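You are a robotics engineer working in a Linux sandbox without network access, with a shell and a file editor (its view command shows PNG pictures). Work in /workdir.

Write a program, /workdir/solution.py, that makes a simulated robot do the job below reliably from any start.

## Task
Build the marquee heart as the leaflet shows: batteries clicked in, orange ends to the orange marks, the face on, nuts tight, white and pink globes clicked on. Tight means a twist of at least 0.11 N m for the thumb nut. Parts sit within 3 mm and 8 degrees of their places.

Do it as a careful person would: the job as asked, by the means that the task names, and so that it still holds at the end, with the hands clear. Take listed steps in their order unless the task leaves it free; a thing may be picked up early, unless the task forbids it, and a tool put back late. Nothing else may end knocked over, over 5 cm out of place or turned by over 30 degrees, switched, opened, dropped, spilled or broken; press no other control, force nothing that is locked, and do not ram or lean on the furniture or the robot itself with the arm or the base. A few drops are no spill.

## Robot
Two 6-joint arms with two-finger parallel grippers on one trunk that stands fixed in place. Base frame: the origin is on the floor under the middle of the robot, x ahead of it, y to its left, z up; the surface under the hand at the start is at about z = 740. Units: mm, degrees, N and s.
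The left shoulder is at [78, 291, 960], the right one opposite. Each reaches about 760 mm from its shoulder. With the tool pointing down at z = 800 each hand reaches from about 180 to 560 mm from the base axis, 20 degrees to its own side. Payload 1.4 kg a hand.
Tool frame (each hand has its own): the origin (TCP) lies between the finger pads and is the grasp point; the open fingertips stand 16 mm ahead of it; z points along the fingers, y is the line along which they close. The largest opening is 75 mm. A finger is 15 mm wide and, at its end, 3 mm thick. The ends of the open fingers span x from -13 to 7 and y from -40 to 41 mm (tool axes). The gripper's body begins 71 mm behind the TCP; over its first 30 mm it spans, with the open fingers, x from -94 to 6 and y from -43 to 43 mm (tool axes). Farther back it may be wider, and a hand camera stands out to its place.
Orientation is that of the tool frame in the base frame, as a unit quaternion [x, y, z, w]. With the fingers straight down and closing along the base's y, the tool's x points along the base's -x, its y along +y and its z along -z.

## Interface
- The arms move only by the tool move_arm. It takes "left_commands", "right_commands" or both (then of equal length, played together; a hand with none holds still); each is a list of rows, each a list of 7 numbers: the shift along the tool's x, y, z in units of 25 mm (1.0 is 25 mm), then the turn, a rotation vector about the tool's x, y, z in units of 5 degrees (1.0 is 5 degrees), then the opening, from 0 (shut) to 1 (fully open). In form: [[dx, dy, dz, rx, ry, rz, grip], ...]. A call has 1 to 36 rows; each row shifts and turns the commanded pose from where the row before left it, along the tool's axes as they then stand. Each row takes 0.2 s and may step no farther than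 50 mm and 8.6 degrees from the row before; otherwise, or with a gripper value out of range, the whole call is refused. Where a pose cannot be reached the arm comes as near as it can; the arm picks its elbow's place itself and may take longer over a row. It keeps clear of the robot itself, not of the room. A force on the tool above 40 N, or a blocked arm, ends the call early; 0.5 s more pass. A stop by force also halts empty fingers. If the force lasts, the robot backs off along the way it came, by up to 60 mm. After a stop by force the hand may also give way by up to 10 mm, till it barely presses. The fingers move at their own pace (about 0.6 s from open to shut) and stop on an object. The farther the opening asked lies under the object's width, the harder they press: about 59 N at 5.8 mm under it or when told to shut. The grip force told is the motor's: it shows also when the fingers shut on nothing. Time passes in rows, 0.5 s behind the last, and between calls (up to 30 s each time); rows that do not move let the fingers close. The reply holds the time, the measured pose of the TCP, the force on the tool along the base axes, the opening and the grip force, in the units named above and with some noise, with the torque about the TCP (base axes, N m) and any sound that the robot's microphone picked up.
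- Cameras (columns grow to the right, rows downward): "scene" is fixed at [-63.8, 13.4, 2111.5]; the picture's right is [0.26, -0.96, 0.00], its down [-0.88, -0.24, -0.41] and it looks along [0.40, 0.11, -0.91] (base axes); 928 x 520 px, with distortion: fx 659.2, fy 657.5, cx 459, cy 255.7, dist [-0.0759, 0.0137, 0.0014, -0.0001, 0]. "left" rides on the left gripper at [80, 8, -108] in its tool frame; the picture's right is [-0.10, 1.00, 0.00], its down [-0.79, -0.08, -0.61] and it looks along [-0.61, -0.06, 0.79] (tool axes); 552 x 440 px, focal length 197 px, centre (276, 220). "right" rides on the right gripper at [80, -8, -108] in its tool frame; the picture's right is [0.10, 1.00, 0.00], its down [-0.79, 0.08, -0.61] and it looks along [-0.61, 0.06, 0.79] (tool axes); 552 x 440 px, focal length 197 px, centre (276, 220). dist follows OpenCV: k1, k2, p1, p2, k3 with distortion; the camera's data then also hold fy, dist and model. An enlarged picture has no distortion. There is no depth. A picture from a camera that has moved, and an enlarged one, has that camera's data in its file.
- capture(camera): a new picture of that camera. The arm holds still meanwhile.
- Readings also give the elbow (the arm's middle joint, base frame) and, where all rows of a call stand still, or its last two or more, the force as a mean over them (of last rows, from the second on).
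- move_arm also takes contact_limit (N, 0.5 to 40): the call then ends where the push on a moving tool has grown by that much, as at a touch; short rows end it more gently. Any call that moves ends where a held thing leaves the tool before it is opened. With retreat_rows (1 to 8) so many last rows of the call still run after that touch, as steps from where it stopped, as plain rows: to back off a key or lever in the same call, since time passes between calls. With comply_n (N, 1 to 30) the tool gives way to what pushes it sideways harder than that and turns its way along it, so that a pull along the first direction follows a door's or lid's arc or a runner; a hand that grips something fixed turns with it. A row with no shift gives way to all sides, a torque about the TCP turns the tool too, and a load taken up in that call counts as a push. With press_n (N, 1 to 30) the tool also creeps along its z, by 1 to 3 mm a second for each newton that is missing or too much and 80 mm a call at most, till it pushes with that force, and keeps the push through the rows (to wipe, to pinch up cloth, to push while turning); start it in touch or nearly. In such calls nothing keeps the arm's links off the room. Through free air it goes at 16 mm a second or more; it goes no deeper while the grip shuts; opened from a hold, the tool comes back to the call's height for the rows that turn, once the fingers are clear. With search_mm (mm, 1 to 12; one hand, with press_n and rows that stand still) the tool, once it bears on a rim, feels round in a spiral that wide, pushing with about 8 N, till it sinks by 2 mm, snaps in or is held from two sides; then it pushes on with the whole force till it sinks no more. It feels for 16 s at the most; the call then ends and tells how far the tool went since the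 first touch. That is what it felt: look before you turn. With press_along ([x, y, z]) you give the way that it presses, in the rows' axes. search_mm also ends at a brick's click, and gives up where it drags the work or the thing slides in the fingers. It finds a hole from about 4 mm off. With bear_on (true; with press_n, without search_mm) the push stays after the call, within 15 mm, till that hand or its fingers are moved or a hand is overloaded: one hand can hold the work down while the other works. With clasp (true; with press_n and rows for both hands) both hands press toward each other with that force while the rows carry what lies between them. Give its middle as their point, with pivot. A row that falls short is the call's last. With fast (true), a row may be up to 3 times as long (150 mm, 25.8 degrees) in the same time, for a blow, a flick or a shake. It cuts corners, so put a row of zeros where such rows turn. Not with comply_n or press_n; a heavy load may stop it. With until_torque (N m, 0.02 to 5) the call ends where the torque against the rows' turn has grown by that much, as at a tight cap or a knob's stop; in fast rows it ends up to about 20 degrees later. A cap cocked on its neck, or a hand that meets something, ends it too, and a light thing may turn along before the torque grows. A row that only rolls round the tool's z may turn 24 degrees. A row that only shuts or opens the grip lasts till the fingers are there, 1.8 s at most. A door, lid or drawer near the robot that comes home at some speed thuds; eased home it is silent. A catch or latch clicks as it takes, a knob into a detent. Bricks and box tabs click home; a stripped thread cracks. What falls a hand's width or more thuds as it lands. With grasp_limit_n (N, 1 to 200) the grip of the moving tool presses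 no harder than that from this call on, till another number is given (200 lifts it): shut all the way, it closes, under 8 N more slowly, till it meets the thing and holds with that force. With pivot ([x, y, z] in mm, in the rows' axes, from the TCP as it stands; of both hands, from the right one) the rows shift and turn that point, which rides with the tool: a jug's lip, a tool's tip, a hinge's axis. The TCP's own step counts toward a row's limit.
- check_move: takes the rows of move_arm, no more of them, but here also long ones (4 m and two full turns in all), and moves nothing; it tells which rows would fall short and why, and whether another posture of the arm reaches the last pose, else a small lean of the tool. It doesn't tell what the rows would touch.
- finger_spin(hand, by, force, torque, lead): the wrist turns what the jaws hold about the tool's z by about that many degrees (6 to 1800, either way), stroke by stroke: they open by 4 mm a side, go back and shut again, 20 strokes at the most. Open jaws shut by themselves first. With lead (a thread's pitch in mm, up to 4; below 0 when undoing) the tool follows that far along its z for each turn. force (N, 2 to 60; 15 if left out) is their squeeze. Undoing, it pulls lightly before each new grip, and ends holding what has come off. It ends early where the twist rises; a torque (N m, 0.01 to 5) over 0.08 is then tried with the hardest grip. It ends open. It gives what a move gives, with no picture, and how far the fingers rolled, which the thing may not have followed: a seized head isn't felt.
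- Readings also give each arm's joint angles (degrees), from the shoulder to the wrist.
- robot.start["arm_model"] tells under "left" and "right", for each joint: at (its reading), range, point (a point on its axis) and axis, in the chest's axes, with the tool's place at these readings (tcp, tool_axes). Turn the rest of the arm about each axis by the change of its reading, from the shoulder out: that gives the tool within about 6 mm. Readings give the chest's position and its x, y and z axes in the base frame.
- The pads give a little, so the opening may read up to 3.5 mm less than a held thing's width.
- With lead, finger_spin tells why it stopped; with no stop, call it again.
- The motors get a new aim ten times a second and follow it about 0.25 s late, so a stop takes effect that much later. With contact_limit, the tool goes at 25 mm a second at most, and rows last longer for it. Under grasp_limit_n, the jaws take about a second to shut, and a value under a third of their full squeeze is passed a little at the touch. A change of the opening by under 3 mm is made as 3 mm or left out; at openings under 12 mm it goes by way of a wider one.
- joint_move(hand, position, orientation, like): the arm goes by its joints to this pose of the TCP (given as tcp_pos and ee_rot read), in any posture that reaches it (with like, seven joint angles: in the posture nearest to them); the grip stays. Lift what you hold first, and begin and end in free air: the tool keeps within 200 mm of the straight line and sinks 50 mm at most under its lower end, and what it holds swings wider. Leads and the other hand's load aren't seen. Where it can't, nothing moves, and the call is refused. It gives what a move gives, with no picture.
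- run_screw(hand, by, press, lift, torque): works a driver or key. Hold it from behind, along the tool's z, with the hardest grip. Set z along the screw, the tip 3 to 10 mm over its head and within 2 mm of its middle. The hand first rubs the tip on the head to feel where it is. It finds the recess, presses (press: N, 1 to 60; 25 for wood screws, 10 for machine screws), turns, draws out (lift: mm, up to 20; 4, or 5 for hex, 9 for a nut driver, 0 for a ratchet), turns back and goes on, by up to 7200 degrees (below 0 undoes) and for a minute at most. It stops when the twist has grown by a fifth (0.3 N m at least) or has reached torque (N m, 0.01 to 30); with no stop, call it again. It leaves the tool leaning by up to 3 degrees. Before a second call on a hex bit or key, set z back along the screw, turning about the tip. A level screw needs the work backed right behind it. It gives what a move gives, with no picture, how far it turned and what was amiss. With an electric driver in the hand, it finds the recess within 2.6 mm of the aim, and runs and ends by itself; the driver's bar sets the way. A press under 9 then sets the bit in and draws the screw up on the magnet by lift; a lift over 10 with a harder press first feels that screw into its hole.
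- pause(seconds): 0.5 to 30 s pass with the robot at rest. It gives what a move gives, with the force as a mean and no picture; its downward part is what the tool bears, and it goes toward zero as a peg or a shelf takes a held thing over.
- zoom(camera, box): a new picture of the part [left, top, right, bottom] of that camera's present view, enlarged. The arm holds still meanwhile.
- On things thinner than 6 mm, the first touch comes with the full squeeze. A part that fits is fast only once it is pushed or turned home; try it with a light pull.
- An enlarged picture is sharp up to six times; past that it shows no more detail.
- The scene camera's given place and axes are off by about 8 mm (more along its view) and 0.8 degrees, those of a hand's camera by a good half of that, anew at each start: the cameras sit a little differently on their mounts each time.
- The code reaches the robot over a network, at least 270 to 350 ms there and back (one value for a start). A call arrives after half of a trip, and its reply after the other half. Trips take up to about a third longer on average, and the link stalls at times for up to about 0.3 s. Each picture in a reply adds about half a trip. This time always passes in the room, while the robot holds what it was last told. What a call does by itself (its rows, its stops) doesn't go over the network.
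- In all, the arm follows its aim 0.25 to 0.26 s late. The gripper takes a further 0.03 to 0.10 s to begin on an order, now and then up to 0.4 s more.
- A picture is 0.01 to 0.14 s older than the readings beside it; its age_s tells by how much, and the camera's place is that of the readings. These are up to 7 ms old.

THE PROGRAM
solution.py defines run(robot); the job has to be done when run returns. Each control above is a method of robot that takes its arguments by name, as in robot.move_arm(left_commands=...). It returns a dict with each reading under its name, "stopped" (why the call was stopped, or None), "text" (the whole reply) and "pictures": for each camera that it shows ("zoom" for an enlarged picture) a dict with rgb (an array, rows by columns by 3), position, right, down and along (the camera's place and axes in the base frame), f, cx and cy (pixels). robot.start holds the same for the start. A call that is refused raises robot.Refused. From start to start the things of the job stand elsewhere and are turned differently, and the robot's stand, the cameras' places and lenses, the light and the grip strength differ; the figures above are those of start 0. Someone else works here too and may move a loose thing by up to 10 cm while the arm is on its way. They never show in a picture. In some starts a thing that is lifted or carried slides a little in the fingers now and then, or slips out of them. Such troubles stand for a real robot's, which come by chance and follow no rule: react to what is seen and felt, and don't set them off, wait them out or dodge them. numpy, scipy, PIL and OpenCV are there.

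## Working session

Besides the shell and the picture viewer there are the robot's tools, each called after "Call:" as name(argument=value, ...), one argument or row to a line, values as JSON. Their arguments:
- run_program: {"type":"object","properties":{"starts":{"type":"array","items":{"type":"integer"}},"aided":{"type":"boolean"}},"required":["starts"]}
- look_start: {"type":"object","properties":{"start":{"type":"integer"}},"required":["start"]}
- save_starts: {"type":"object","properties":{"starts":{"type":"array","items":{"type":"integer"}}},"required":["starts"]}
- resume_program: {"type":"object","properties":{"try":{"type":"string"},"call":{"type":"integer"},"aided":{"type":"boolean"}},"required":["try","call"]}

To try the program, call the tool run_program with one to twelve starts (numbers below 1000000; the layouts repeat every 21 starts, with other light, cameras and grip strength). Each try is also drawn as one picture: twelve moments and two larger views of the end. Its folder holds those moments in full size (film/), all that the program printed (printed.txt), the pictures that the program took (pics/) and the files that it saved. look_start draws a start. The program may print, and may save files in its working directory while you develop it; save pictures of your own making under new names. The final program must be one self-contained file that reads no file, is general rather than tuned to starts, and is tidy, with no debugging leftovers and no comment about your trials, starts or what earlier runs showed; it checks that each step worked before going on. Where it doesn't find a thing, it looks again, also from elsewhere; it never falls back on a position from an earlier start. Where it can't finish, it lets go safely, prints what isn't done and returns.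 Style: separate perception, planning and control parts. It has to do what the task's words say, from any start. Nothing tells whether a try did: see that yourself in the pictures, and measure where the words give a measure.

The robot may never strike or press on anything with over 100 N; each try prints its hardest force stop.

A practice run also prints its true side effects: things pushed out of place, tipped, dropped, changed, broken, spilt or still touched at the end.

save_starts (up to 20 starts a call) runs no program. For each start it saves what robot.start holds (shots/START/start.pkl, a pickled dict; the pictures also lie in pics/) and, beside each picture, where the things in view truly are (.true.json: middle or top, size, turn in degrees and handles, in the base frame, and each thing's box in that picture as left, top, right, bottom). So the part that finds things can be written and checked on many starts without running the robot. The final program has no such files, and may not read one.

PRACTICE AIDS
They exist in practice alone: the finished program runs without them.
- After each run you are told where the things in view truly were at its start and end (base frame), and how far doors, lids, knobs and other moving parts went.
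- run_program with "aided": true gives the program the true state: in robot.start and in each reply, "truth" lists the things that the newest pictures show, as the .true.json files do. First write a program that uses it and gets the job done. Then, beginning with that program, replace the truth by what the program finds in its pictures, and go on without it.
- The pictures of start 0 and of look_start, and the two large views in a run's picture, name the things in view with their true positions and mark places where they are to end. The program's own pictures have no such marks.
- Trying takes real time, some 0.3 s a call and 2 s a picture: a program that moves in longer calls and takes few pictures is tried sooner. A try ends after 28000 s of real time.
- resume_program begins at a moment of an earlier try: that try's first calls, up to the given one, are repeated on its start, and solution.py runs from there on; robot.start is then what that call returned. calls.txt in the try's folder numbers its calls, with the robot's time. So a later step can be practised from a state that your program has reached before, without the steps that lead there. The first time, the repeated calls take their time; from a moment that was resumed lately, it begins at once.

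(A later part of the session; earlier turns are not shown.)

Call:
run_program(
  starts=[735,736,737,738,759,742,745,746,748,751,752,753],
  aided=true,
)

```text
start 735: the program ran to its end; ended at 2870 s after 1388 calls; force stops 0; side effects: none; picture: runs/029_start735/film.png
truly, at the start (base frame, mm): heart back box middle [556.0, 187.0, 758.0], turned 93.0 degrees; red heart face middle [477.0, 477.0, 749.0], turned 71.0 degrees; white globe middle [335.0, 189.0, 752.0], turned 165.0 degrees; pink globe middle [493.0, -180.0, 760.0], turned 10.0 degrees; white globe middle [470.0, 33.0, 752.0], turned 81.0 degrees; pink globe middle [401.0, -79.0, 760.0], turned 93.0 degrees; white globe middle [396.0, 126.0, 752.0], turned 163.0 degrees; pink globe middle [421.0, -294.0, 752.0], turned -86.0 degrees; white globe middle [330.0, -106.0, 752.0], turned -143.0 degrees; pink globe middle [362.0, -216.0, 752.0], turned -124.0 degrees; white globe middle [377.0, 256.0, 752.0], turned -19.0 degrees; pink globe middle [356.0, -269.0, 752.0], turned -180.0 degrees; white globe middle [742.0, -119.0, 752.0], turned -42.0 degrees; pink globe middle [500.0, -37.0, 759.0], turned -5.0 degrees; battery middle [386.0, 19.0, 755.0], turned 0.0 degrees; battery middle [386.0, -25.0, 755.0], turned 0.0 degrees
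truly, at the end (base frame, mm): heart back box middle [564.0, 182.0, 758.0], turned 91.0 degrees; red heart face middle [563.0, 182.0, 775.0], turned 91.0 degrees; white globe middle [492.0, 258.0, 786.0], turned 161.0 degrees; pink globe middle [486.0, 217.0, 786.0], turned -120.0 degrees; white globe middle [497.0, 101.0, 786.0], turned -134.0 degrees; pink globe middle [533.0, 269.0, 786.0], turned 132.0 degrees; white globe middle [636.0, 184.0, 786.0], turned 106.0 degrees; pink globe middle [604.0, 152.0, 786.0], turned -147.0 degrees; white globe middle [510.0, 180.0, 786.0], turned -179.0 degrees; pink globe middle [488.0, 143.0, 786.0], turned -68.0 degrees; white globe middle [569.0, 243.0, 786.0], turned 131.0 degrees; pink globe middle [538.0, 93.0, 786.0], turned 174.0 degrees; white globe middle [572.0, 121.0, 786.0], turned -169.0 degrees; pink globe middle [602.0, 213.0, 786.0], turned 12.0 degrees; thumb nut middle [595.0, 182.0, 777.0], turned -37.0 degrees; thumb nut middle [527.0, 233.0, 777.0], turned -140.0 degrees
nut 1: it isn't between the fingers
nut 3: it isn't on its seat
nut 3: it isn't in the fingers
The heart is built.

start 736: the program ran to its end; ended at 2458 s after 1171 calls; force stops 0; side effects: none; picture: runs/029_start736/film.png
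truly, at the start (base frame, mm): heart back box middle [377.0, 100.0, 758.0], turned -5.0 degrees; red heart face middle [492.0, 399.0, 749.0], turned 161.0 degrees; white globe middle [595.0, -119.0, 751.0], turned 96.0 degrees; pink globe middle [455.0, -357.0, 752.0], turned 79.0 degrees; white globe middle [527.0, -346.0, 752.0], turned -124.0 degrees; pink globe middle [648.0, -259.0, 752.0], turned -157.0 degrees; white globe middle [676.0, -139.0, 752.0], turned -144.0 degrees; pink globe middle [282.0, -201.0, 752.0], turned -35.0 degrees; white globe middle [279.0, -285.0, 752.0], turned -104.0 degrees; pink globe middle [567.0, 75.0, 752.0], turned 68.0 degrees; white globe middle [356.0, -374.0, 752.0], turned -160.0 degrees; pink globe middle [650.0, -200.0, 752.0], turned -178.0 degrees; white globe middle [413.0, -78.0, 752.0], turned -12.0 degrees; pink globe middle [363.0, -268.0, 760.0], turned 39.0 degrees; battery middle [336.0, -81.0, 755.0], turned 0.0 degrees; battery middle [336.0, -125.0, 755.0], turned 0.0 degrees
truly, at the end (base frame, mm): heart back box middle [384.0, 97.0, 758.0], turned -6.0 degrees; red heart face middle [384.0, 97.0, 775.0], turned -6.0 degrees; white globe middle [444.0, 83.0, 786.0], turned 73.0 degrees; pink globe middle [300.0, 134.0, 786.0], turned 158.0 degrees; white globe middle [314.0, 174.0, 786.0], turned -113.0 degrees; pink globe middle [356.0, 176.0, 786.0], turned 163.0 degrees; white globe middle [470.0, 157.0, 786.0], turned -6.0 degrees; pink globe middle [475.0, 115.0, 786.0], turned -66.0 degrees; white globe middle [390.0, 150.0, 786.0], turned 68.0 degrees; pink globe middle [410.0, 54.0, 786.0], turned 114.0 degrees; white globe middle [323.0, 96.0, 786.0], turned -67.0 degrees; pink globe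 middle [429.0, 169.0, 786.0], turned 0.0 degrees; white globe middle [377.0, 25.0, 786.0], turned -120.0 degrees; pink globe middle [350.0, 60.0, 786.0], turned -148.0 degrees; thumb nut middle [440.0, 126.0, 777.0], turned 100.0 degrees; thumb nut middle [336.0, 137.0, 777.0], turned -27.0 degrees
The heart is built.

start 737: the program ran to its end; ended at 2533 s after 1210 calls; force stops 0; side effects: none; picture: runs/029_start737/film.png
truly, at the start (base frame, mm): heart back box middle [471.0, 162.0, 758.0], turned 88.0 degrees; red heart face middle [445.0, 503.0, 749.0], turned -81.0 degrees; white globe middle [329.0, -126.0, 755.0], turned -130.0 degrees; pink globe middle [339.0, -334.0, 752.0], turned 85.0 degrees; white globe middle [294.0, 107.0, 752.0], turned -135.0 degrees; pink globe middle [430.0, -21.0, 760.0], turned -161.0 degrees; white globe middle [245.0, 224.0, 752.0], turned -153.0 degrees; pink globe middle [259.0, -298.0, 752.0], turned 140.0 degrees; white globe middle [411.0, -260.0, 752.0], turned 45.0 degrees; pink globe middle [554.0, -19.0, 752.0], turned -71.0 degrees; white globe middle [228.0, 136.0, 752.0], turned -180.0 degrees; pink globe middle [550.0, -177.0, 752.0], turned -67.0 degrees; white globe middle [270.0, -133.0, 760.0], turned -104.0 degrees; pink globe middle [573.0, -107.0, 752.0], turned 71.0 degrees; battery middle [286.0, 19.0, 755.0], turned 0.0 degrees; battery middle [286.0, -25.0, 755.0], turned 0.0 degrees
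truly, at the end (base frame, mm): heart back box middle [484.0, 162.0, 758.0], turned 87.0 degrees; red heart face middle [483.0, 162.0, 775.0], turned 87.0 degrees; white globe middle [430.0, 165.0, 786.0], turned -153.0 degrees; pink globe middle [522.0, 129.0, 786.0], turned -154.0 degrees; white globe middle [556.0, 158.0, 786.0], turned 143.0 degrees; pink globe middle [525.0, 190.0, 786.0], turned -132.0 degrees; white globe middle [494.0, 222.0, 786.0], turned 163.0 degrees; pink globe middle [451.0, 75.0, 786.0], turned -133.0 degrees; white globe middle [411.0, 87.0, 786.0], turned -115.0 degrees; pink globe middle [461.0, 251.0, 786.0], turned 131.0 degrees; white globe middle [419.0, 244.0, 786.0], turned 115.0 degrees; pink globe middle [406.0, 129.0, 786.0], turned 136.0 degrees; white globe middle [487.0, 101.0, 786.0], turned -72.0 degrees; pink globe middle [410.0, 203.0, 786.0], turned -77.0 degrees; thumb nut middle [515.0, 160.0, 777.0], turned -42.0 degrees; thumb nut middle [452.0, 216.0, 777.0], turned -11.0 degrees
white globe 5: it isn't where it was
The heart is built.

start 738: the program ran to its end; ended at 2666 s after 1305 calls; force stops 0; side effects: none; picture: runs/029_start738/film.png
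truly, at the start (base frame, mm): heart back box middle [465.0, 140.0, 758.0], turned -90.0 degrees; red heart face middle [515.0, 477.0, 749.0], turned -109.0 degrees; white globe middle [629.0, -310.0, 752.0], turned -36.0 degrees; pink globe middle [706.0, 39.0, 752.0], turned 19.0 degrees; white globe middle [361.0, -271.0, 752.0], turned -52.0 degrees; pink globe middle [477.0, -68.0, 759.0], turned 144.0 degrees; white globe middle [431.0, -77.0, 758.0], turned 48.0 degrees; pink globe middle [535.0, -175.0, 760.0], turned -67.0 degrees; white globe middle [693.0, -205.0, 752.0], turned -66.0 degrees; pink globe middle [634.0, -229.0, 752.0], turned -174.0 degrees; white globe middle [419.0, -248.0, 751.0], turned 18.0 degrees; pink globe middle [619.0, 187.0, 752.0], turned 38.0 degrees; white globe middle [460.0, -162.0, 760.0], turned 116.0 degrees; pink globe middle [331.0, 34.0, 752.0], turned -4.0 degrees; battery middle [386.0, 19.0, 755.0], turned 0.0 degrees; battery middle [386.0, -25.0, 755.0], turned 0.0 degrees
truly, at the end (base frame, mm): heart back box middle [461.0, 143.0, 758.0], turned -95.0 degrees; red heart face middle [461.0, 144.0, 775.0], turned -95.0 degrees; white globe middle [460.0, 205.0, 786.0], turned -48.0 degrees; pink globe middle [424.0, 177.0, 786.0], turned 123.0 degrees; white globe middle [537.0, 216.0, 786.0], turned -21.0 degrees; pink globe middle [482.0, 53.0, 786.0], turned 53.0 degrees; white globe middle [389.0, 149.0, 786.0], turned -110.0 degrees; pink globe middle [535.0, 101.0, 786.0], turned -92.0 degrees; white globe middle [515.0, 139.0, 786.0], turned 160.0 degrees; pink globe middle [541.0, 174.0, 786.0], turned -80.0 degrees; white globe middle [524.0, 60.0, 786.0], turned 40.0 degrees; pink globe middle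 [420.0, 116.0, 786.0], turned -155.0 degrees; white globe middle [450.0, 83.0, 786.0], turned -136.0 degrees; pink globe middle [497.0, 229.0, 786.0], turned 54.0 degrees; battery middle [491.0, 141.0, 754.0], turned -95.0 degrees; thumb nut middle [492.0, 89.0, 777.0], turned 23.0 degrees
nut 1: it isn't on its seat
nut 1: it isn't where it was
nut 2: it isn't on its seat
nut 2: it isn't where it was
The heart is built.

start 759: the program ran to its end; ended at 2594 s after 1300 calls; force stops 0; side effects: none; picture: runs/029_start759/film.png
truly, at the start (base frame, mm): heart back box middle [465.0, 140.0, 758.0], turned -90.0 degrees; red heart face middle [515.0, 477.0, 749.0], turned -109.0 degrees; white globe middle [629.0, -310.0, 752.0], turned -36.0 degrees; pink globe middle [706.0, 39.0, 752.0], turned 19.0 degrees; white globe middle [361.0, -271.0, 752.0], turned -52.0 degrees; pink globe middle [477.0, -68.0, 759.0], turned 144.0 degrees; white globe middle [431.0, -77.0, 758.0], turned 48.0 degrees; pink globe middle [535.0, -175.0, 760.0], turned -69.0 degrees; white globe middle [693.0, -205.0, 752.0], turned -66.0 degrees; pink globe middle [634.0, -229.0, 752.0], turned -174.0 degrees; white globe middle [419.0, -248.0, 751.0], turned 18.0 degrees; pink globe middle [619.0, 187.0, 752.0], turned 38.0 degrees; white globe middle [460.0, -162.0, 760.0], turned 116.0 degrees; pink globe middle [331.0, 34.0, 752.0], turned -4.0 degrees; battery middle [386.0, 19.0, 755.0], turned 0.0 degrees; battery middle [386.0, -25.0, 755.0], turned 0.0 degrees
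truly, at the end (base frame, mm): heart back box middle [458.0, 133.0, 758.0], turned -96.0 degrees; red heart face middle [458.0, 134.0, 775.0], turned -96.0 degrees; white globe middle [535.0, 204.0, 786.0], turned -142.0 degrees; pink globe middle [422.0, 167.0, 786.0], turned 150.0 degrees; white globe middle [512.0, 128.0, 786.0], turned 173.0 degrees; pink globe middle [531.0, 89.0, 786.0], turned -80.0 degrees; white globe middle [387.0, 140.0, 786.0], turned -74.0 degrees; pink globe middle [538.0, 162.0, 786.0], turned 137.0 degrees; white globe middle [458.0, 194.0, 786.0], turned -25.0 degrees; pink globe middle [495.0, 218.0, 786.0], turned 124.0 degrees; white globe middle [519.0, 48.0, 786.0], turned 63.0 degrees; pink globe middle [478.0, 42.0, 786.0], turned 80.0 degrees; white globe middle [446.0, 73.0, 786.0], turned -143.0 degrees; pink globe middle [416.0, 107.0, 786.0], turned -141.0 degrees; thumb nut middle [488.0, 78.0, 777.0], turned 134.0 degrees; thumb nut middle [428.0, 136.0, 777.0], turned 85.0 degrees
nut 2: it isn't on its seat
white globe 4: it isn't where it was
The heart is built.

start 742: the program ran to its end; ended at 2974 s after 1415 calls; force stops 0; side effects: none; picture: runs/029_start742/film.png
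truly, at the start (base frame, mm): heart back box middle [415.0, 90.0, 758.0], turned -90.0 degrees; red heart face middle [474.0, 373.0, 749.0], turned 175.0 degrees; white globe middle [513.0, -37.0, 751.0], turned 95.0 degrees; pink globe middle [624.0, -86.0, 752.0], turned 142.0 degrees; white globe middle [663.0, -269.0, 752.0], turned 26.0 degrees; pink globe middle [367.0, -216.0, 760.0], turned 105.0 degrees; white globe middle [535.0, -231.0, 760.0], turned 71.0 degrees; pink globe middle [477.0, -305.0, 751.0], turned 75.0 degrees; white globe middle [382.0, -167.0, 756.0], turned 9.0 degrees; pink globe middle [475.0, -345.0, 752.0], turned -95.0 degrees; white globe middle [646.0, 3.0, 752.0], turned 141.0 degrees; pink globe middle [639.0, -175.0, 752.0], turned -7.0 degrees; white globe middle [636.0, 71.0, 752.0], turned 162.0 degrees; pink globe middle [367.0, -313.0, 752.0], turned -25.0 degrees; battery middle [336.0, -31.0, 755.0], turned 0.0 degrees; battery middle [336.0, -75.0, 755.0], turned 0.0 degrees
truly, at the end (base frame, mm): heart back box middle [423.0, 110.0, 758.0], turned -100.0 degrees; red heart face middle [423.0, 110.0, 775.0], turned -100.0 degrees; white globe middle [352.0, 122.0, 786.0], turned 34.0 degrees; pink globe middle [379.0, 87.0, 786.0], turned 175.0 degrees; white globe middle [427.0, 171.0, 786.0], turned -11.0 degrees; pink globe middle [389.0, 147.0, 786.0], turned 120.0 degrees; white globe middle [476.0, 101.0, 786.0], turned 113.0 degrees; pink globe middle [492.0, 61.0, 786.0], turned -93.0 degrees; white globe middle [478.0, 21.0, 786.0], turned -160.0 degrees; pink globe middle [466.0, 192.0, 786.0], turned 103.0 degrees; white globe middle [406.0, 51.0, 786.0], turned 82.0 degrees; pink globe middle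 [436.0, 18.0, 786.0], turned -117.0 degrees; white globe middle [505.0, 176.0, 786.0], turned 143.0 degrees; pink globe middle [505.0, 133.0, 786.0], turned -124.0 degrees; battery middle [453.0, 105.0, 754.0], turned -100.0 degrees; thumb nut middle [393.0, 115.0, 777.0], turned -31.0 degrees
white globe 2: it isn't where it was
white globe 5: it isn't where it was
The heart is built.

start 745: the program ran to its end; ended at 2728 s after 1408 calls; force stops 0; side effects: none; picture: runs/029_start745/film.png
truly, at the start (base frame, mm): heart back box middle [465.0, -10.0, 758.0], turned -90.0 degrees; red heart face middle [464.0, 318.0, 749.0], turned 100.0 degrees; white globe middle [480.0, 143.0, 752.0], turned -72.0 degrees; pink globe middle [545.0, -298.0, 760.0], turned 160.0 degrees; white globe middle [499.0, -309.0, 760.0], turned -61.0 degrees; pink globe middle [709.0, -281.0, 752.0], turned 141.0 degrees; white globe middle [494.0, -442.0, 752.0], turned -127.0 degrees; pink globe middle [327.0, -134.0, 752.0], turned 169.0 degrees; white globe middle [557.0, -396.0, 752.0], turned 27.0 degrees; pink globe middle [635.0, -178.0, 752.0], turned 82.0 degrees; white globe middle [408.0, -460.0, 752.0], turned 168.0 degrees; pink globe middle [391.0, -363.0, 753.0], turned -120.0 degrees; white globe middle [635.0, -15.0, 752.0], turned 172.0 degrees; pink globe middle [649.0, -339.0, 752.0], turned -48.0 degrees; battery middle [386.0, -131.0, 755.0], turned 0.0 degrees; battery middle [386.0, -175.0, 755.0], turned 0.0 degrees
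truly, at the end (base frame, mm): heart back box middle [463.0, -7.0, 758.0], turned -93.0 degrees; red heart face middle [462.0, -8.0, 775.0], turned -93.0 degrees; white globe middle [391.0, -3.0, 786.0], turned 125.0 degrees; pink globe middle [537.0, -49.0, 786.0], turned 140.0 degrees; white globe middle [527.0, -90.0, 786.0], turned 172.0 degrees; pink globe middle [496.0, 79.0, 786.0], turned 114.0 degrees; white globe middle [537.0, 67.0, 786.0], turned -120.0 degrees; pink globe middle [422.0, -35.0, 786.0], turned 169.0 degrees; white globe middle [517.0, -10.0, 786.0], turned -97.0 degrees; pink globe middle [486.0, -97.0, 786.0], turned 162.0 degrees; white globe middle [460.0, 54.0, 786.0], turned 161.0 degrees; pink globe middle [541.0, 25.0, 786.0], turned -78.0 degrees; white globe middle [453.0, -68.0, 786.0], turned 154.0 degrees; pink globe middle [425.0, 25.0, 786.0], turned -167.0 degrees; thumb nut middle [432.0, -5.0, 777.0], turned -59.0 degrees; thumb nut middle [495.0, -61.0, 777.0], turned -33.0 degrees
nut 3: it has slid too far in the fingers
nut 3: it isn't on its seat
nut 3: it isn't where it was
nut 3: it isn't where it was
nut 3: it isn't where it was
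The heart is built.

start 746: the program ran to its end; ended at 2589 s after 1286 calls; force stops 0; side effects: none; picture: runs/029_start746/film.png
truly, at the start (base frame, mm): heart back box middle [391.0, 27.0, 758.0], turned -88.0 degrees; red heart face middle [476.0, 321.0, 749.0], turned 78.0 degrees; white globe middle [538.0, -78.0, 752.0], turned -119.0 degrees; pink globe middle [433.0, -403.0, 752.0], turned 59.0 degrees; white globe middle [381.0, -333.0, 754.0], turned -146.0 degrees; pink globe middle [582.0, -439.0, 752.0], turned 37.0 degrees; white globe middle [658.0, -234.0, 752.0], turned -87.0 degrees; pink globe middle [489.0, -389.0, 752.0], turned -1.0 degrees; white globe middle [281.0, -381.0, 752.0], turned 136.0 degrees; pink globe middle [598.0, -221.0, 752.0], turned 63.0 degrees; white globe middle [603.0, 84.0, 752.0], turned 55.0 degrees; pink globe middle [456.0, -320.0, 760.0], turned 84.0 degrees; white globe middle [560.0, -5.0, 752.0], turned -180.0 degrees; pink globe middle [375.0, -414.0, 752.0], turned 39.0 degrees; battery middle [336.0, -131.0, 755.0], turned 0.0 degrees; battery middle [336.0, -175.0, 755.0], turned 0.0 degrees
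truly, at the end (base frame, mm): heart back box middle [391.0, 33.0, 758.0], turned -89.0 degrees; red heart face middle [390.0, 33.0, 775.0], turned -89.0 degrees; white globe middle [385.0, -28.0, 786.0], turned 50.0 degrees; pink globe middle [467.0, 70.0, 786.0], turned -72.0 degrees; white globe middle [445.0, 33.0, 786.0], turned 148.0 degrees; pink globe middle [351.0, 62.0, 786.0], turned 152.0 degrees; white globe middle [383.0, 93.0, 786.0], turned -131.0 degrees; pink globe middle [467.0, -3.0, 786.0], turned 80.0 degrees; white globe middle [459.0, 112.0, 786.0], turned 157.0 degrees; pink globe middle [352.0, 2.0, 786.0], turned 34.0 degrees; white globe middle [461.0, -45.0, 786.0], turned 131.0 degrees; pink globe middle [420.0, -55.0, 786.0], turned -153.0 degrees; white globe middle [318.0, 32.0, 786.0], turned 85.0 degrees; pink globe middle [418.0, 121.0, 786.0], turned 138.0 degrees; thumb nut middle [425.0, 85.0, 777.0], turned 36.0 degrees; thumb nut middle [426.0, -19.0, 777.0], turned -124.0 degrees
white globe 5: it isn't where it was
The heart is built.

start 748: the program ran to its end; ended at 2463 s after 1241 calls; force stops 0; side effects: none; picture: runs/029_start748/film.png
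truly, at the start (base frame, mm): heart back box middle [415.0, 190.0, 758.0], turned -90.0 degrees; red heart face middle [476.0, 479.0, 749.0], turned -150.0 degrees; white globe middle [486.0, -55.0, 760.0], turned 97.0 degrees; pink globe middle [594.0, 187.0, 752.0], turned 150.0 degrees; white globe middle [606.0, 125.0, 752.0], turned -125.0 degrees; pink globe middle [538.0, -218.0, 752.0], turned 100.0 degrees; white globe middle [614.0, 61.0, 752.0], turned -104.0 degrees; pink globe middle [363.0, -72.0, 760.0], turned -113.0 degrees; white globe middle [424.0, -224.0, 752.0], turned 107.0 degrees; pink globe middle [362.0, -197.0, 752.0], turned -146.0 degrees; white globe middle [606.0, 274.0, 752.0], turned 174.0 degrees; pink globe middle [312.0, -220.0, 752.0], turned -169.0 degrees; white globe middle [620.0, -115.0, 752.0], turned 3.0 degrees; pink globe middle [400.0, -110.0, 759.0], turned 126.0 degrees; battery middle [336.0, 69.0, 755.0], turned 0.0 degrees; battery middle [336.0, 25.0, 755.0], turned 0.0 degrees
truly, at the end (base frame, mm): heart back box middle [391.0, 197.0, 758.0], turned -93.0 degrees; red heart face middle [392.0, 197.0, 775.0], turned -93.0 degrees; white globe middle [445.0, 194.0, 786.0], turned 163.0 degrees; pink globe middle [350.0, 169.0, 786.0], turned -159.0 degrees; white globe middle [381.0, 137.0, 786.0], turned 146.0 degrees; pink globe middle [424.0, 284.0, 786.0], turned -173.0 degrees; white globe middle [456.0, 115.0, 786.0], turned 17.0 degrees; pink globe middle [353.0, 229.0, 786.0], turned 140.0 degrees; white globe middle [388.0, 258.0, 786.0], turned 141.0 degrees; pink globe middle [466.0, 156.0, 786.0], turned -73.0 degrees; white globe middle [319.0, 201.0, 786.0], turned -85.0 degrees; pink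 globe middle [470.0, 230.0, 786.0], turned -17.0 degrees; white globe middle [464.0, 272.0, 786.0], turned -82.0 degrees; pink globe middle [415.0, 107.0, 786.0], turned 23.0 degrees; battery middle [421.0, 195.0, 754.0], turned -93.0 degrees; thumb nut middle [429.0, 247.0, 777.0], turned -93.0 degrees
The heart is built.

start 751: the program ran to its end; ended at 3169 s after 1701 calls; force stops 0; side effects: none; picture: runs/029_start751/film.png
truly, at the start (base frame, mm): heart back box middle [360.0, 118.0, 758.0], turned -88.0 degrees; red heart face middle [442.0, 508.0, 749.0], turned 163.0 degrees; white globe middle [454.0, -31.0, 754.0], turned 158.0 degrees; pink globe middle [425.0, -337.0, 752.0], turned 13.0 degrees; white globe middle [346.0, -229.0, 760.0], turned -120.0 degrees; pink globe middle [345.0, -331.0, 752.0], turned -4.0 degrees; white globe middle [284.0, -111.0, 760.0], turned -19.0 degrees; pink globe middle [477.0, -246.0, 760.0], turned 120.0 degrees; white globe middle [545.0, -141.0, 752.0], turned 176.0 degrees; pink globe middle [478.0, -298.0, 752.0], turned -162.0 degrees; white globe middle [224.0, -197.0, 752.0], turned 92.0 degrees; pink globe middle [459.0, -158.0, 760.0], turned -135.0 degrees; white globe middle [512.0, 26.0, 752.0], turned -157.0 degrees; pink globe middle [457.0, -68.0, 760.0], turned -177.0 degrees; battery middle [286.0, -31.0, 755.0], turned 0.0 degrees; battery middle [286.0, -75.0, 755.0], turned 0.0 degrees
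truly, at the end (base frame, mm): heart back box middle [351.0, 124.0, 758.0], turned -92.0 degrees; red heart face middle [351.0, 124.0, 775.0], turned -92.0 degrees; white globe middle [343.0, 64.0, 786.0], turned -31.0 degrees; pink globe middle [429.0, 159.0, 786.0], turned -117.0 degrees; white globe middle [423.0, 201.0, 786.0], turned 17.0 degrees; pink globe middle [382.0, 212.0, 786.0], turned -117.0 degrees; white globe middle [346.0, 185.0, 786.0], turned -151.0 degrees; pink globe middle [549.0, -33.0, 730.0], turned -146.0 degrees; white globe middle [418.0, 44.0, 786.0], turned -66.0 degrees; pink globe middle [426.0, 85.0, 786.0], turned -84.0 degrees; white globe middle [405.0, 123.0, 786.0], turned 98.0 degrees; pink globe middle [377.0, 35.0, 786.0], turned -90.0 degrees; white globe middle [279.0, 127.0, 786.0], turned 106.0 degrees; pink globe middle [311.0, 95.0, 786.0], turned -99.0 degrees; thumb nut middle [320.0, 125.0, 777.0], turned 146.0 degrees; thumb nut middle [385.0, 71.0, 777.0], turned -61.0 degrees
pink globe 5: it isn't where it was
pink globe 6: there is none to be found
pink globe 6: it isn't where it was
pink globe 6: it isn't where it was
pink globe 6: it isn't where it was
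pink globe 6: there is none to be found
pink globe 6: there is none to be found
pink globe 6: it isn't where it was
pink globe 6: there is none to be found
Giving up: pink globe 6 didn't work in 8 attempts
Not done: pink globe 6

start 752: the program ran to its end; ended at 2453 s after 1209 calls; force stops 0; side effects: none; picture: runs/029_start752/film.png
truly, at the start (base frame, mm): heart back box middle [527.0, 134.0, 758.0], turned 90.0 degrees; red heart face middle [556.0, 446.0, 749.0], turned -141.0 degrees; white globe middle [468.0, -83.0, 764.0], turned -88.0 degrees; pink globe middle [460.0, -247.0, 760.0], turned 69.0 degrees; white globe middle [448.0, -344.0, 752.0], turned 13.0 degrees; pink globe middle [481.0, -123.0, 760.0], turned -8.0 degrees; white globe middle [713.0, -181.0, 752.0], turned -10.0 degrees; pink globe middle [535.0, -339.0, 752.0], turned 11.0 degrees; white globe middle [658.0, -269.0, 752.0], turned 18.0 degrees; pink globe middle [615.0, -149.0, 752.0], turned 23.0 degrees; white globe middle [433.0, -146.0, 751.0], turned -35.0 degrees; pink globe middle [383.0, 114.0, 752.0], turned 155.0 degrees; white globe middle [649.0, -200.0, 752.0], turned -168.0 degrees; pink globe middle [382.0, -315.0, 752.0], turned -25.0 degrees; battery middle [386.0, -31.0, 755.0], turned 0.0 degrees; battery middle [386.0, -75.0, 755.0], turned 0.0 degrees
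truly, at the end (base frame, mm): heart back box middle [516.0, 129.0, 758.0], turned 85.0 degrees; red heart face middle [516.0, 129.0, 775.0], turned 86.0 degrees; white globe middle [588.0, 124.0, 786.0], turned -64.0 degrees; pink globe middle [437.0, 98.0, 786.0], turned -171.0 degrees; white globe middle [518.0, 68.0, 786.0], turned 164.0 degrees; pink globe middle [495.0, 220.0, 786.0], turned -160.0 degrees; white globe middle [462.0, 133.0, 786.0], turned -52.0 degrees; pink globe middle [553.0, 96.0, 786.0], turned -83.0 degrees; white globe middle [441.0, 56.0, 786.0], turned -173.0 degrees; pink globe middle [443.0, 172.0, 786.0], turned -7.0 degrees; white globe middle [527.0, 189.0, 786.0], turned -83.0 degrees; pink globe middle [558.0, 157.0, 786.0], turned 138.0 degrees; white globe middle [453.0, 213.0, 786.0], turned 154.0 degrees; pink globe middle [481.0, 44.0, 786.0], turned 168.0 degrees; thumb nut middle [477.0, 80.0, 777.0], turned 21.0 degrees; thumb nut middle [547.0, 127.0, 777.0], turned -78.0 degrees
nut 3: it isn't on its seat
The heart is built.

start 753: the program ran to its end; ended at 2649 s after 1287 calls; force stops 0; side effects: none; picture: runs/029_start753/film.png
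truly, at the start (base frame, mm): heart back box middle [415.0, 90.0, 758.0], turned -90.0 degrees; red heart face middle [449.0, 427.0, 749.0], turned -90.0 degrees; white globe middle [370.0, 274.0, 752.0], turned -88.0 degrees; pink globe middle [349.0, -131.0, 760.0], turned -91.0 degrees; white globe middle [519.0, -317.0, 752.0], turned 140.0 degrees; pink globe middle [452.0, -300.0, 752.0], turned -70.0 degrees; white globe middle [558.0, -17.0, 752.0], turned -174.0 degrees; pink globe middle [624.0, -160.0, 752.0], turned -55.0 degrees; white globe middle [571.0, 193.0, 752.0], turned -173.0 degrees; pink globe middle [387.0, -206.0, 758.0], turned 79.0 degrees; white globe middle [659.0, -211.0, 752.0], turned 1.0 degrees; pink globe middle [581.0, 78.0, 752.0], turned 154.0 degrees; white globe middle [584.0, -98.0, 752.0], turned 147.0 degrees; pink globe middle [482.0, -214.0, 760.0], turned -30.0 degrees; battery middle [346.0, -24.0, 755.0], turned -1.0 degrees; battery middle [345.0, -68.0, 755.0], turned -1.0 degrees
truly, at the end (base frame, mm): heart back box middle [410.0, 97.0, 758.0], turned -90.0 degrees; red heart face middle [411.0, 97.0, 775.0], turned -90.0 degrees; white globe middle [479.0, 19.0, 786.0], turned 104.0 degrees; pink globe middle [438.0, 9.0, 786.0], turned -54.0 degrees; white globe middle [404.0, 158.0, 786.0], turned 140.0 degrees; pink globe middle [371.0, 128.0, 786.0], turned -44.0 degrees; white globe middle [403.0, 37.0, 786.0], turned -135.0 degrees; pink globe middle [438.0, 186.0, 786.0], turned 122.0 degrees; white globe middle [338.0, 98.0, 786.0], turned 158.0 degrees; pink globe middle [486.0, 60.0, 786.0], turned -96.0 degrees; white globe middle [479.0, 176.0, 786.0], turned 155.0 degrees; pink globe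 middle [371.0, 67.0, 786.0], turned 69.0 degrees; white globe middle [464.0, 97.0, 786.0], turned 169.0 degrees; pink globe middle [487.0, 134.0, 786.0], turned 147.0 degrees; thumb nut middle [379.0, 98.0, 777.0], turned 47.0 degrees; thumb nut middle [445.0, 149.0, 777.0], turned 53.0 degrees
nut 3: it isn't on its seat
nut 3: it isn't where it was
The heart is built.
```

```bash
cd /workdir; grep -c "isn't on its seat" runs/02[5-9]_*/printed.txt | grep -v ":0"; cat tools/nutseat.py; python tools/nutseat.py 029
```

```text
runs/025_start527/printed.txt:3
runs/025_start535/printed.txt:1
runs/025_start540/printed.txt:1
runs/025_start541/printed.txt:1
runs/025_start544/printed.txt:1
runs/029_start735/printed.txt:1
runs/029_start738/printed.txt:2
runs/029_start745/printed.txt:1
runs/029_start752/printed.txt:1
runs/029_start753/printed.txt:1
runs/029_start759/printed.txt:1
import glob,re,sys,numpy as np
num=lambda s:np.array(re.findall(r'-?\d+\.?\d*',s),float)
for d in sorted(sum((glob.glob(f'/workdir/runs/{b}_*') for b in sys.argv[1:]),[])):
    L=open(d+'/dbg.txt').read().split('\n'); step=''; out=[]; gl=[]
    for i,l in enumerate(L):
        if '=====' in l: step=l.split('=====')[1].split('call')[0].strip()
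        if ' offset ' in l and 'push' in L[i-1]:
            o=num(l.split('offset')[1])
            if 'nut' in step and 'fingers' in L[i+1]:
                res=[x for x in L[i+1:i+6] if 'inspect' in x or 'FAILED' in x]
                m=[x for x in L[i-12:i] if 'measure heart' in x][-1]
                out.append(f"{o[0]:.0f},{o[1]:.0f},{o[2]:.1f}(z{num(m.split('heart')[1])[2]:.1f})"+('X' if any('FAILED' in x for x in res) else f">{num(res[0].split('inspect')[1])[2]:.1f}"))
            if 'globe' in step: gl.append(o[2])
    print(d[-3:],*out,'| globes',np.round(np.percentile(gl,[10,50,90]),1) if gl else '')
735 | globes [0.2 0.8 1.2]
736 | globes [0.1 0.2 1. ]
737 | globes [0.7 1.6 2.5]
738 | globes [0.4 0.6 1.3]
742 | globes [-0.2  0.6  0.9]
745 | globes [-0.3  0.3  0.9]
746 | globes [0.1 0.4 1. ]
748 | globes [0.  0.4 0.6]
751 | globes [-0.2  0.2  1.3]
752 | globes [-0.1  0.3  0.7]
753 | globes [-0.4  0.3  0.7]
759 | globes [-0.3  0.   0.5]
```

```bash
cd /workdir && cat dev/log.py | head -120; grep -n "FAILED\|=====" runs/029_start751/dbg.txt | tail -22
```

```text
import pickle, time, traceback
np.set_printoptions(precision=2,suppress=True,linewidth=200)
LOG=[]; TAG=[None]
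def dbg(*a):
    with open('dbg.txt','a') as f: _print(f'[{len(LOG)-1}]',*a,file=f)
class Log:
    def __init__(s,robot): s.r=robot; s.start=robot.start; s.Refused=robot.Refused; s.add('start',{},robot.start)
    def add(s,n,k,r):
        d=dict(r); d['pictures']={c:{a:b for a,b in p.items() if a!='rgb'} for c,p in (r.get('pictures') or {}).items()}
        LOG.append(dict(name=n,args=k,reply=d,tag=TAG[0],real=time.time()))
        if r.get('stopped'): dbg('STOPPED',r['stopped'])
        for key in r:
            if 'sound' in key or 'heard' in key: dbg('SOUND',r[key])
        if len(LOG)%50==0: s.save()
    def __getattr__(s,n):
        def f(**k):
            r=getattr(s.r,n)(**k); s.add(n,k,r); return r
        return f
    def save(s): pickle.dump(LOG,open('log.pkl','wb'))
_note=Arm.note
def _note2(s,r): s.reply=r; _note(s,r)
Arm.note=_note2
_look=Arm.look
def _look2(s,*a,**k):
    v=_look(s,*a,**k); v.n=len(LOG)-1
    LOG[-1]['view']=dict(hand=s.hand,q=v.q,slack=v.slack,opening=v.opening,errors=s.model.errors.copy()); return v
Arm.look=_look2
_follow=Arm.follow
def _follow2(s,poses,*a,**k):
    r=_follow(s,poses,*a,**k); e=twist_between(np.asarray(poses)[-1],s.pose)
    LOG[-1]['move']=dict(hand=s.hand,miss=e,friction=s.friction.copy(),aim=s.aim,q=s.q,pose=s.pose,goal=np.asarray(poses)[-1]); return r
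Arm.follow=_follow2
import io,zlib,base64
class _P(pickle.Pickler):
    def persistent_id(s,o):
        if isinstance(o,type) and globals().get(o.__name__) is o and o.__module__==Log.__module__: return o.__name__
        if isinstance(o,Log): return '@robot'
        if isinstance(o,dict) and o and isinstance(next(iter(o)),View): return '@list'
def thaw(b,robot=None):
    class U(pickle.Unpickler):
        def persistent_load(s,k): return robot if k=='@robot' else {} if k=='@list' else globals()[k]
    j=U(io.BytesIO(zlib.decompress(b))).load()
    for t in j.scene.things: t.views={}
    return j
_do=Job.do
def _do2(s,step):
    if step.done: return
    f=io.BytesIO(); _P(f).dump(s); open(f'state_{CALL0+len(LOG)-1}.bin','wb').write(zlib.compress(f.getvalue()))
    dbg('=====',step.name,'call',CALL0+len(LOG)-1,'t',s.arm.reply['time']); _do(s,step)
Job.do=_do2
CALL0=0; STATE=None
_print=print
def print(*a): _print(*a); dbg('PRINT',*a)
_run=run
def run(robot):
    robot=Log(robot)
    if STATE:
        Job.__init__=lambda s,r:s.__dict__.update(thaw(base64.b64decode(STATE),r).__dict__); Job.prepare=lambda s:None
    try: globals().get('main',_run)(robot)
    except Exception as e: dbg(traceback.format_exc()); print("CRASH",repr(e))
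    finally: robot.save()
def brief(P): return f'{pos(P).round(1)} ax {axis_of(P).round(3)}'
def _wrap(cls,name,after):
    f=getattr(cls,name,None)
    if f is None: return
    def g(s,*a,**k):
        r=f(s,*a,**k); after(s,r,*a,**k); return r
    setattr(cls,name,g)
def _truth(kind,c):
    T=[t for t in LOG[-1]['reply'].get('truth') or [] if kind in t['name']]
    if T: t=min(T,key=lambda t:length(c-t['centre'])); return f"true {t['centre']} tilt {t['tilt']} yaw {t['yaw']}"
    return ''
_wrap(Workbench,'refresh',lambda s,r,t:dbg('refresh',t.kind,r,brief(t.pose),f'q{t.quality:.2f}',len(t.views),_truth(t.kind,t.centre)))
_wrap(Workbench,'measure_hold',lambda s,r,*a:dbg('hold',brief(s.hold),r and f'q{r.share:.2f} n{r.count}',_truth(s.held.kind,pos(s.arm.pose))))
_wrap(Workbench,'measure',lambda s,r,k,p,*a:dbg('measure',k,(twist_between(p,r.pose)/[1,1,1,DEG,DEG,DEG]).round(2),f'q{r.share:.2f} n{r.count}'))
_wrap(Arm,'set_fingers',lambda s,r,g,**k:dbg('fingers',g,'->',s.opening,s.reply[s.hand+'_grasp_force']))
_wrap(Arm,'push',lambda s,r,P,pt,W,*a,**k:dbg('push',W[-1],'off',(carry(s.pose,pt)-carry(np.reshape(P,(-1,4,4))[-1],pt)).round(1),'F',s.force,'M',s.torque,'w',s.opening))
_wrap(Arm,'settle',lambda s,r,P,pt,*a,**k:dbg('settle',(carry(s.pose,pt)-carry(P,pt)).round(2),(twist_between(P,s.pose)[3:]/DEG).round(2)))

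_wrap(Workbench,'plan',lambda s,r,t,*a:r and dbg('plan',t.kind,'LR'[r.arm],'pick',brief(r.pick),'place',brief(r.place),'last' if r.last else f'rest az {r.target[2,2]:.0f}'))
_wrap(Workbench,'get_ready',lambda s,r:dbg('stock',r,[(t.kind[0],*t.centre.round().astype(int).tolist(),round(float(t.axis[2]),1),round(float(t.quality),2)) for t in s.scene.parts]))
_wrap(Workbench,'search',lambda s,r,k,*a:dbg('SEARCH',k,a,[t.centre.round().tolist() for t in s.scene.loose(k)]))
_wrap(Job,'inspect',lambda s,r,st,*a:dbg('inspect',(r/[1,1,1,DEG,DEG,DEG]).round(1),_truth(st.kind,st.part.centre)))
_wrap(Job,'offset_from',lambda s,r,*a:dbg('offset',r.round(1)))
_init=Failed.__init__
def _init2(s,*a): _init(s,*a); dbg('FAILED',*a,'<',' '.join(f.name for f in traceback.extract_stack()[-2:-12:-1] if f.name!='g'))
Failed.__init__=_init2
454:[687] ===== white globe 1 call 687 t 1401.9
483:[723] ===== white globe 2 call 723 t 1471.0
522:[778] ===== white globe 3 call 778 t 1583.7
552:[814] ===== white globe 4 call 814 t 1656.3
583:[858] ===== white globe 5 call 858 t 1762.0
624:[916] ===== white globe 6 call 916 t 1877.9
654:[958] ===== pink globe 1 call 958 t 1963.6
693:[1010] ===== pink globe 2 call 1010 t 2077.0
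723:[1047] ===== pink globe 3 call 1047 t 2152.2
762:[1098] ===== pink globe 4 call 1098 t 2257.1
792:[1135] ===== pink globe 5 call 1135 t 2331.3
816:[1212] FAILED it isn't where it was < fetch click_in persist do _do2 build run run <module> _run_code
847:[1251] ===== pink globe 6 call 1251 t 2549.1
849:[1288] FAILED there is none to be found < choose fetch click_in persist do _do2 build run run <module>
855:[1372] FAILED it isn't where it was < fetch click_in persist do _do2 build run run <module> _run_code
861:[1456] FAILED it isn't where it was < fetch click_in persist do _do2 build run run <module> _run_code
866:[1502] FAILED it isn't where it was < fetch click_in persist do _do2 build run run <module> _run_code
869:[1540] FAILED there is none to be found < choose fetch click_in persist do _do2 build run run <module>
872:[1578] FAILED there is none to be found < choose fetch click_in persist do _do2 build run run <module>
878:[1662] FAILED it isn't where it was < fetch click_in persist do _do2 build run run <module> _run_code
881:[1700] FAILED there is none to be found < choose fetch click_in persist do _do2 build run run <module>
883:[1700] FAILED pink globe 6 didn't work in 8 attempts < persist do _do2 build run run <module> _run_code _run_module_as_main
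```

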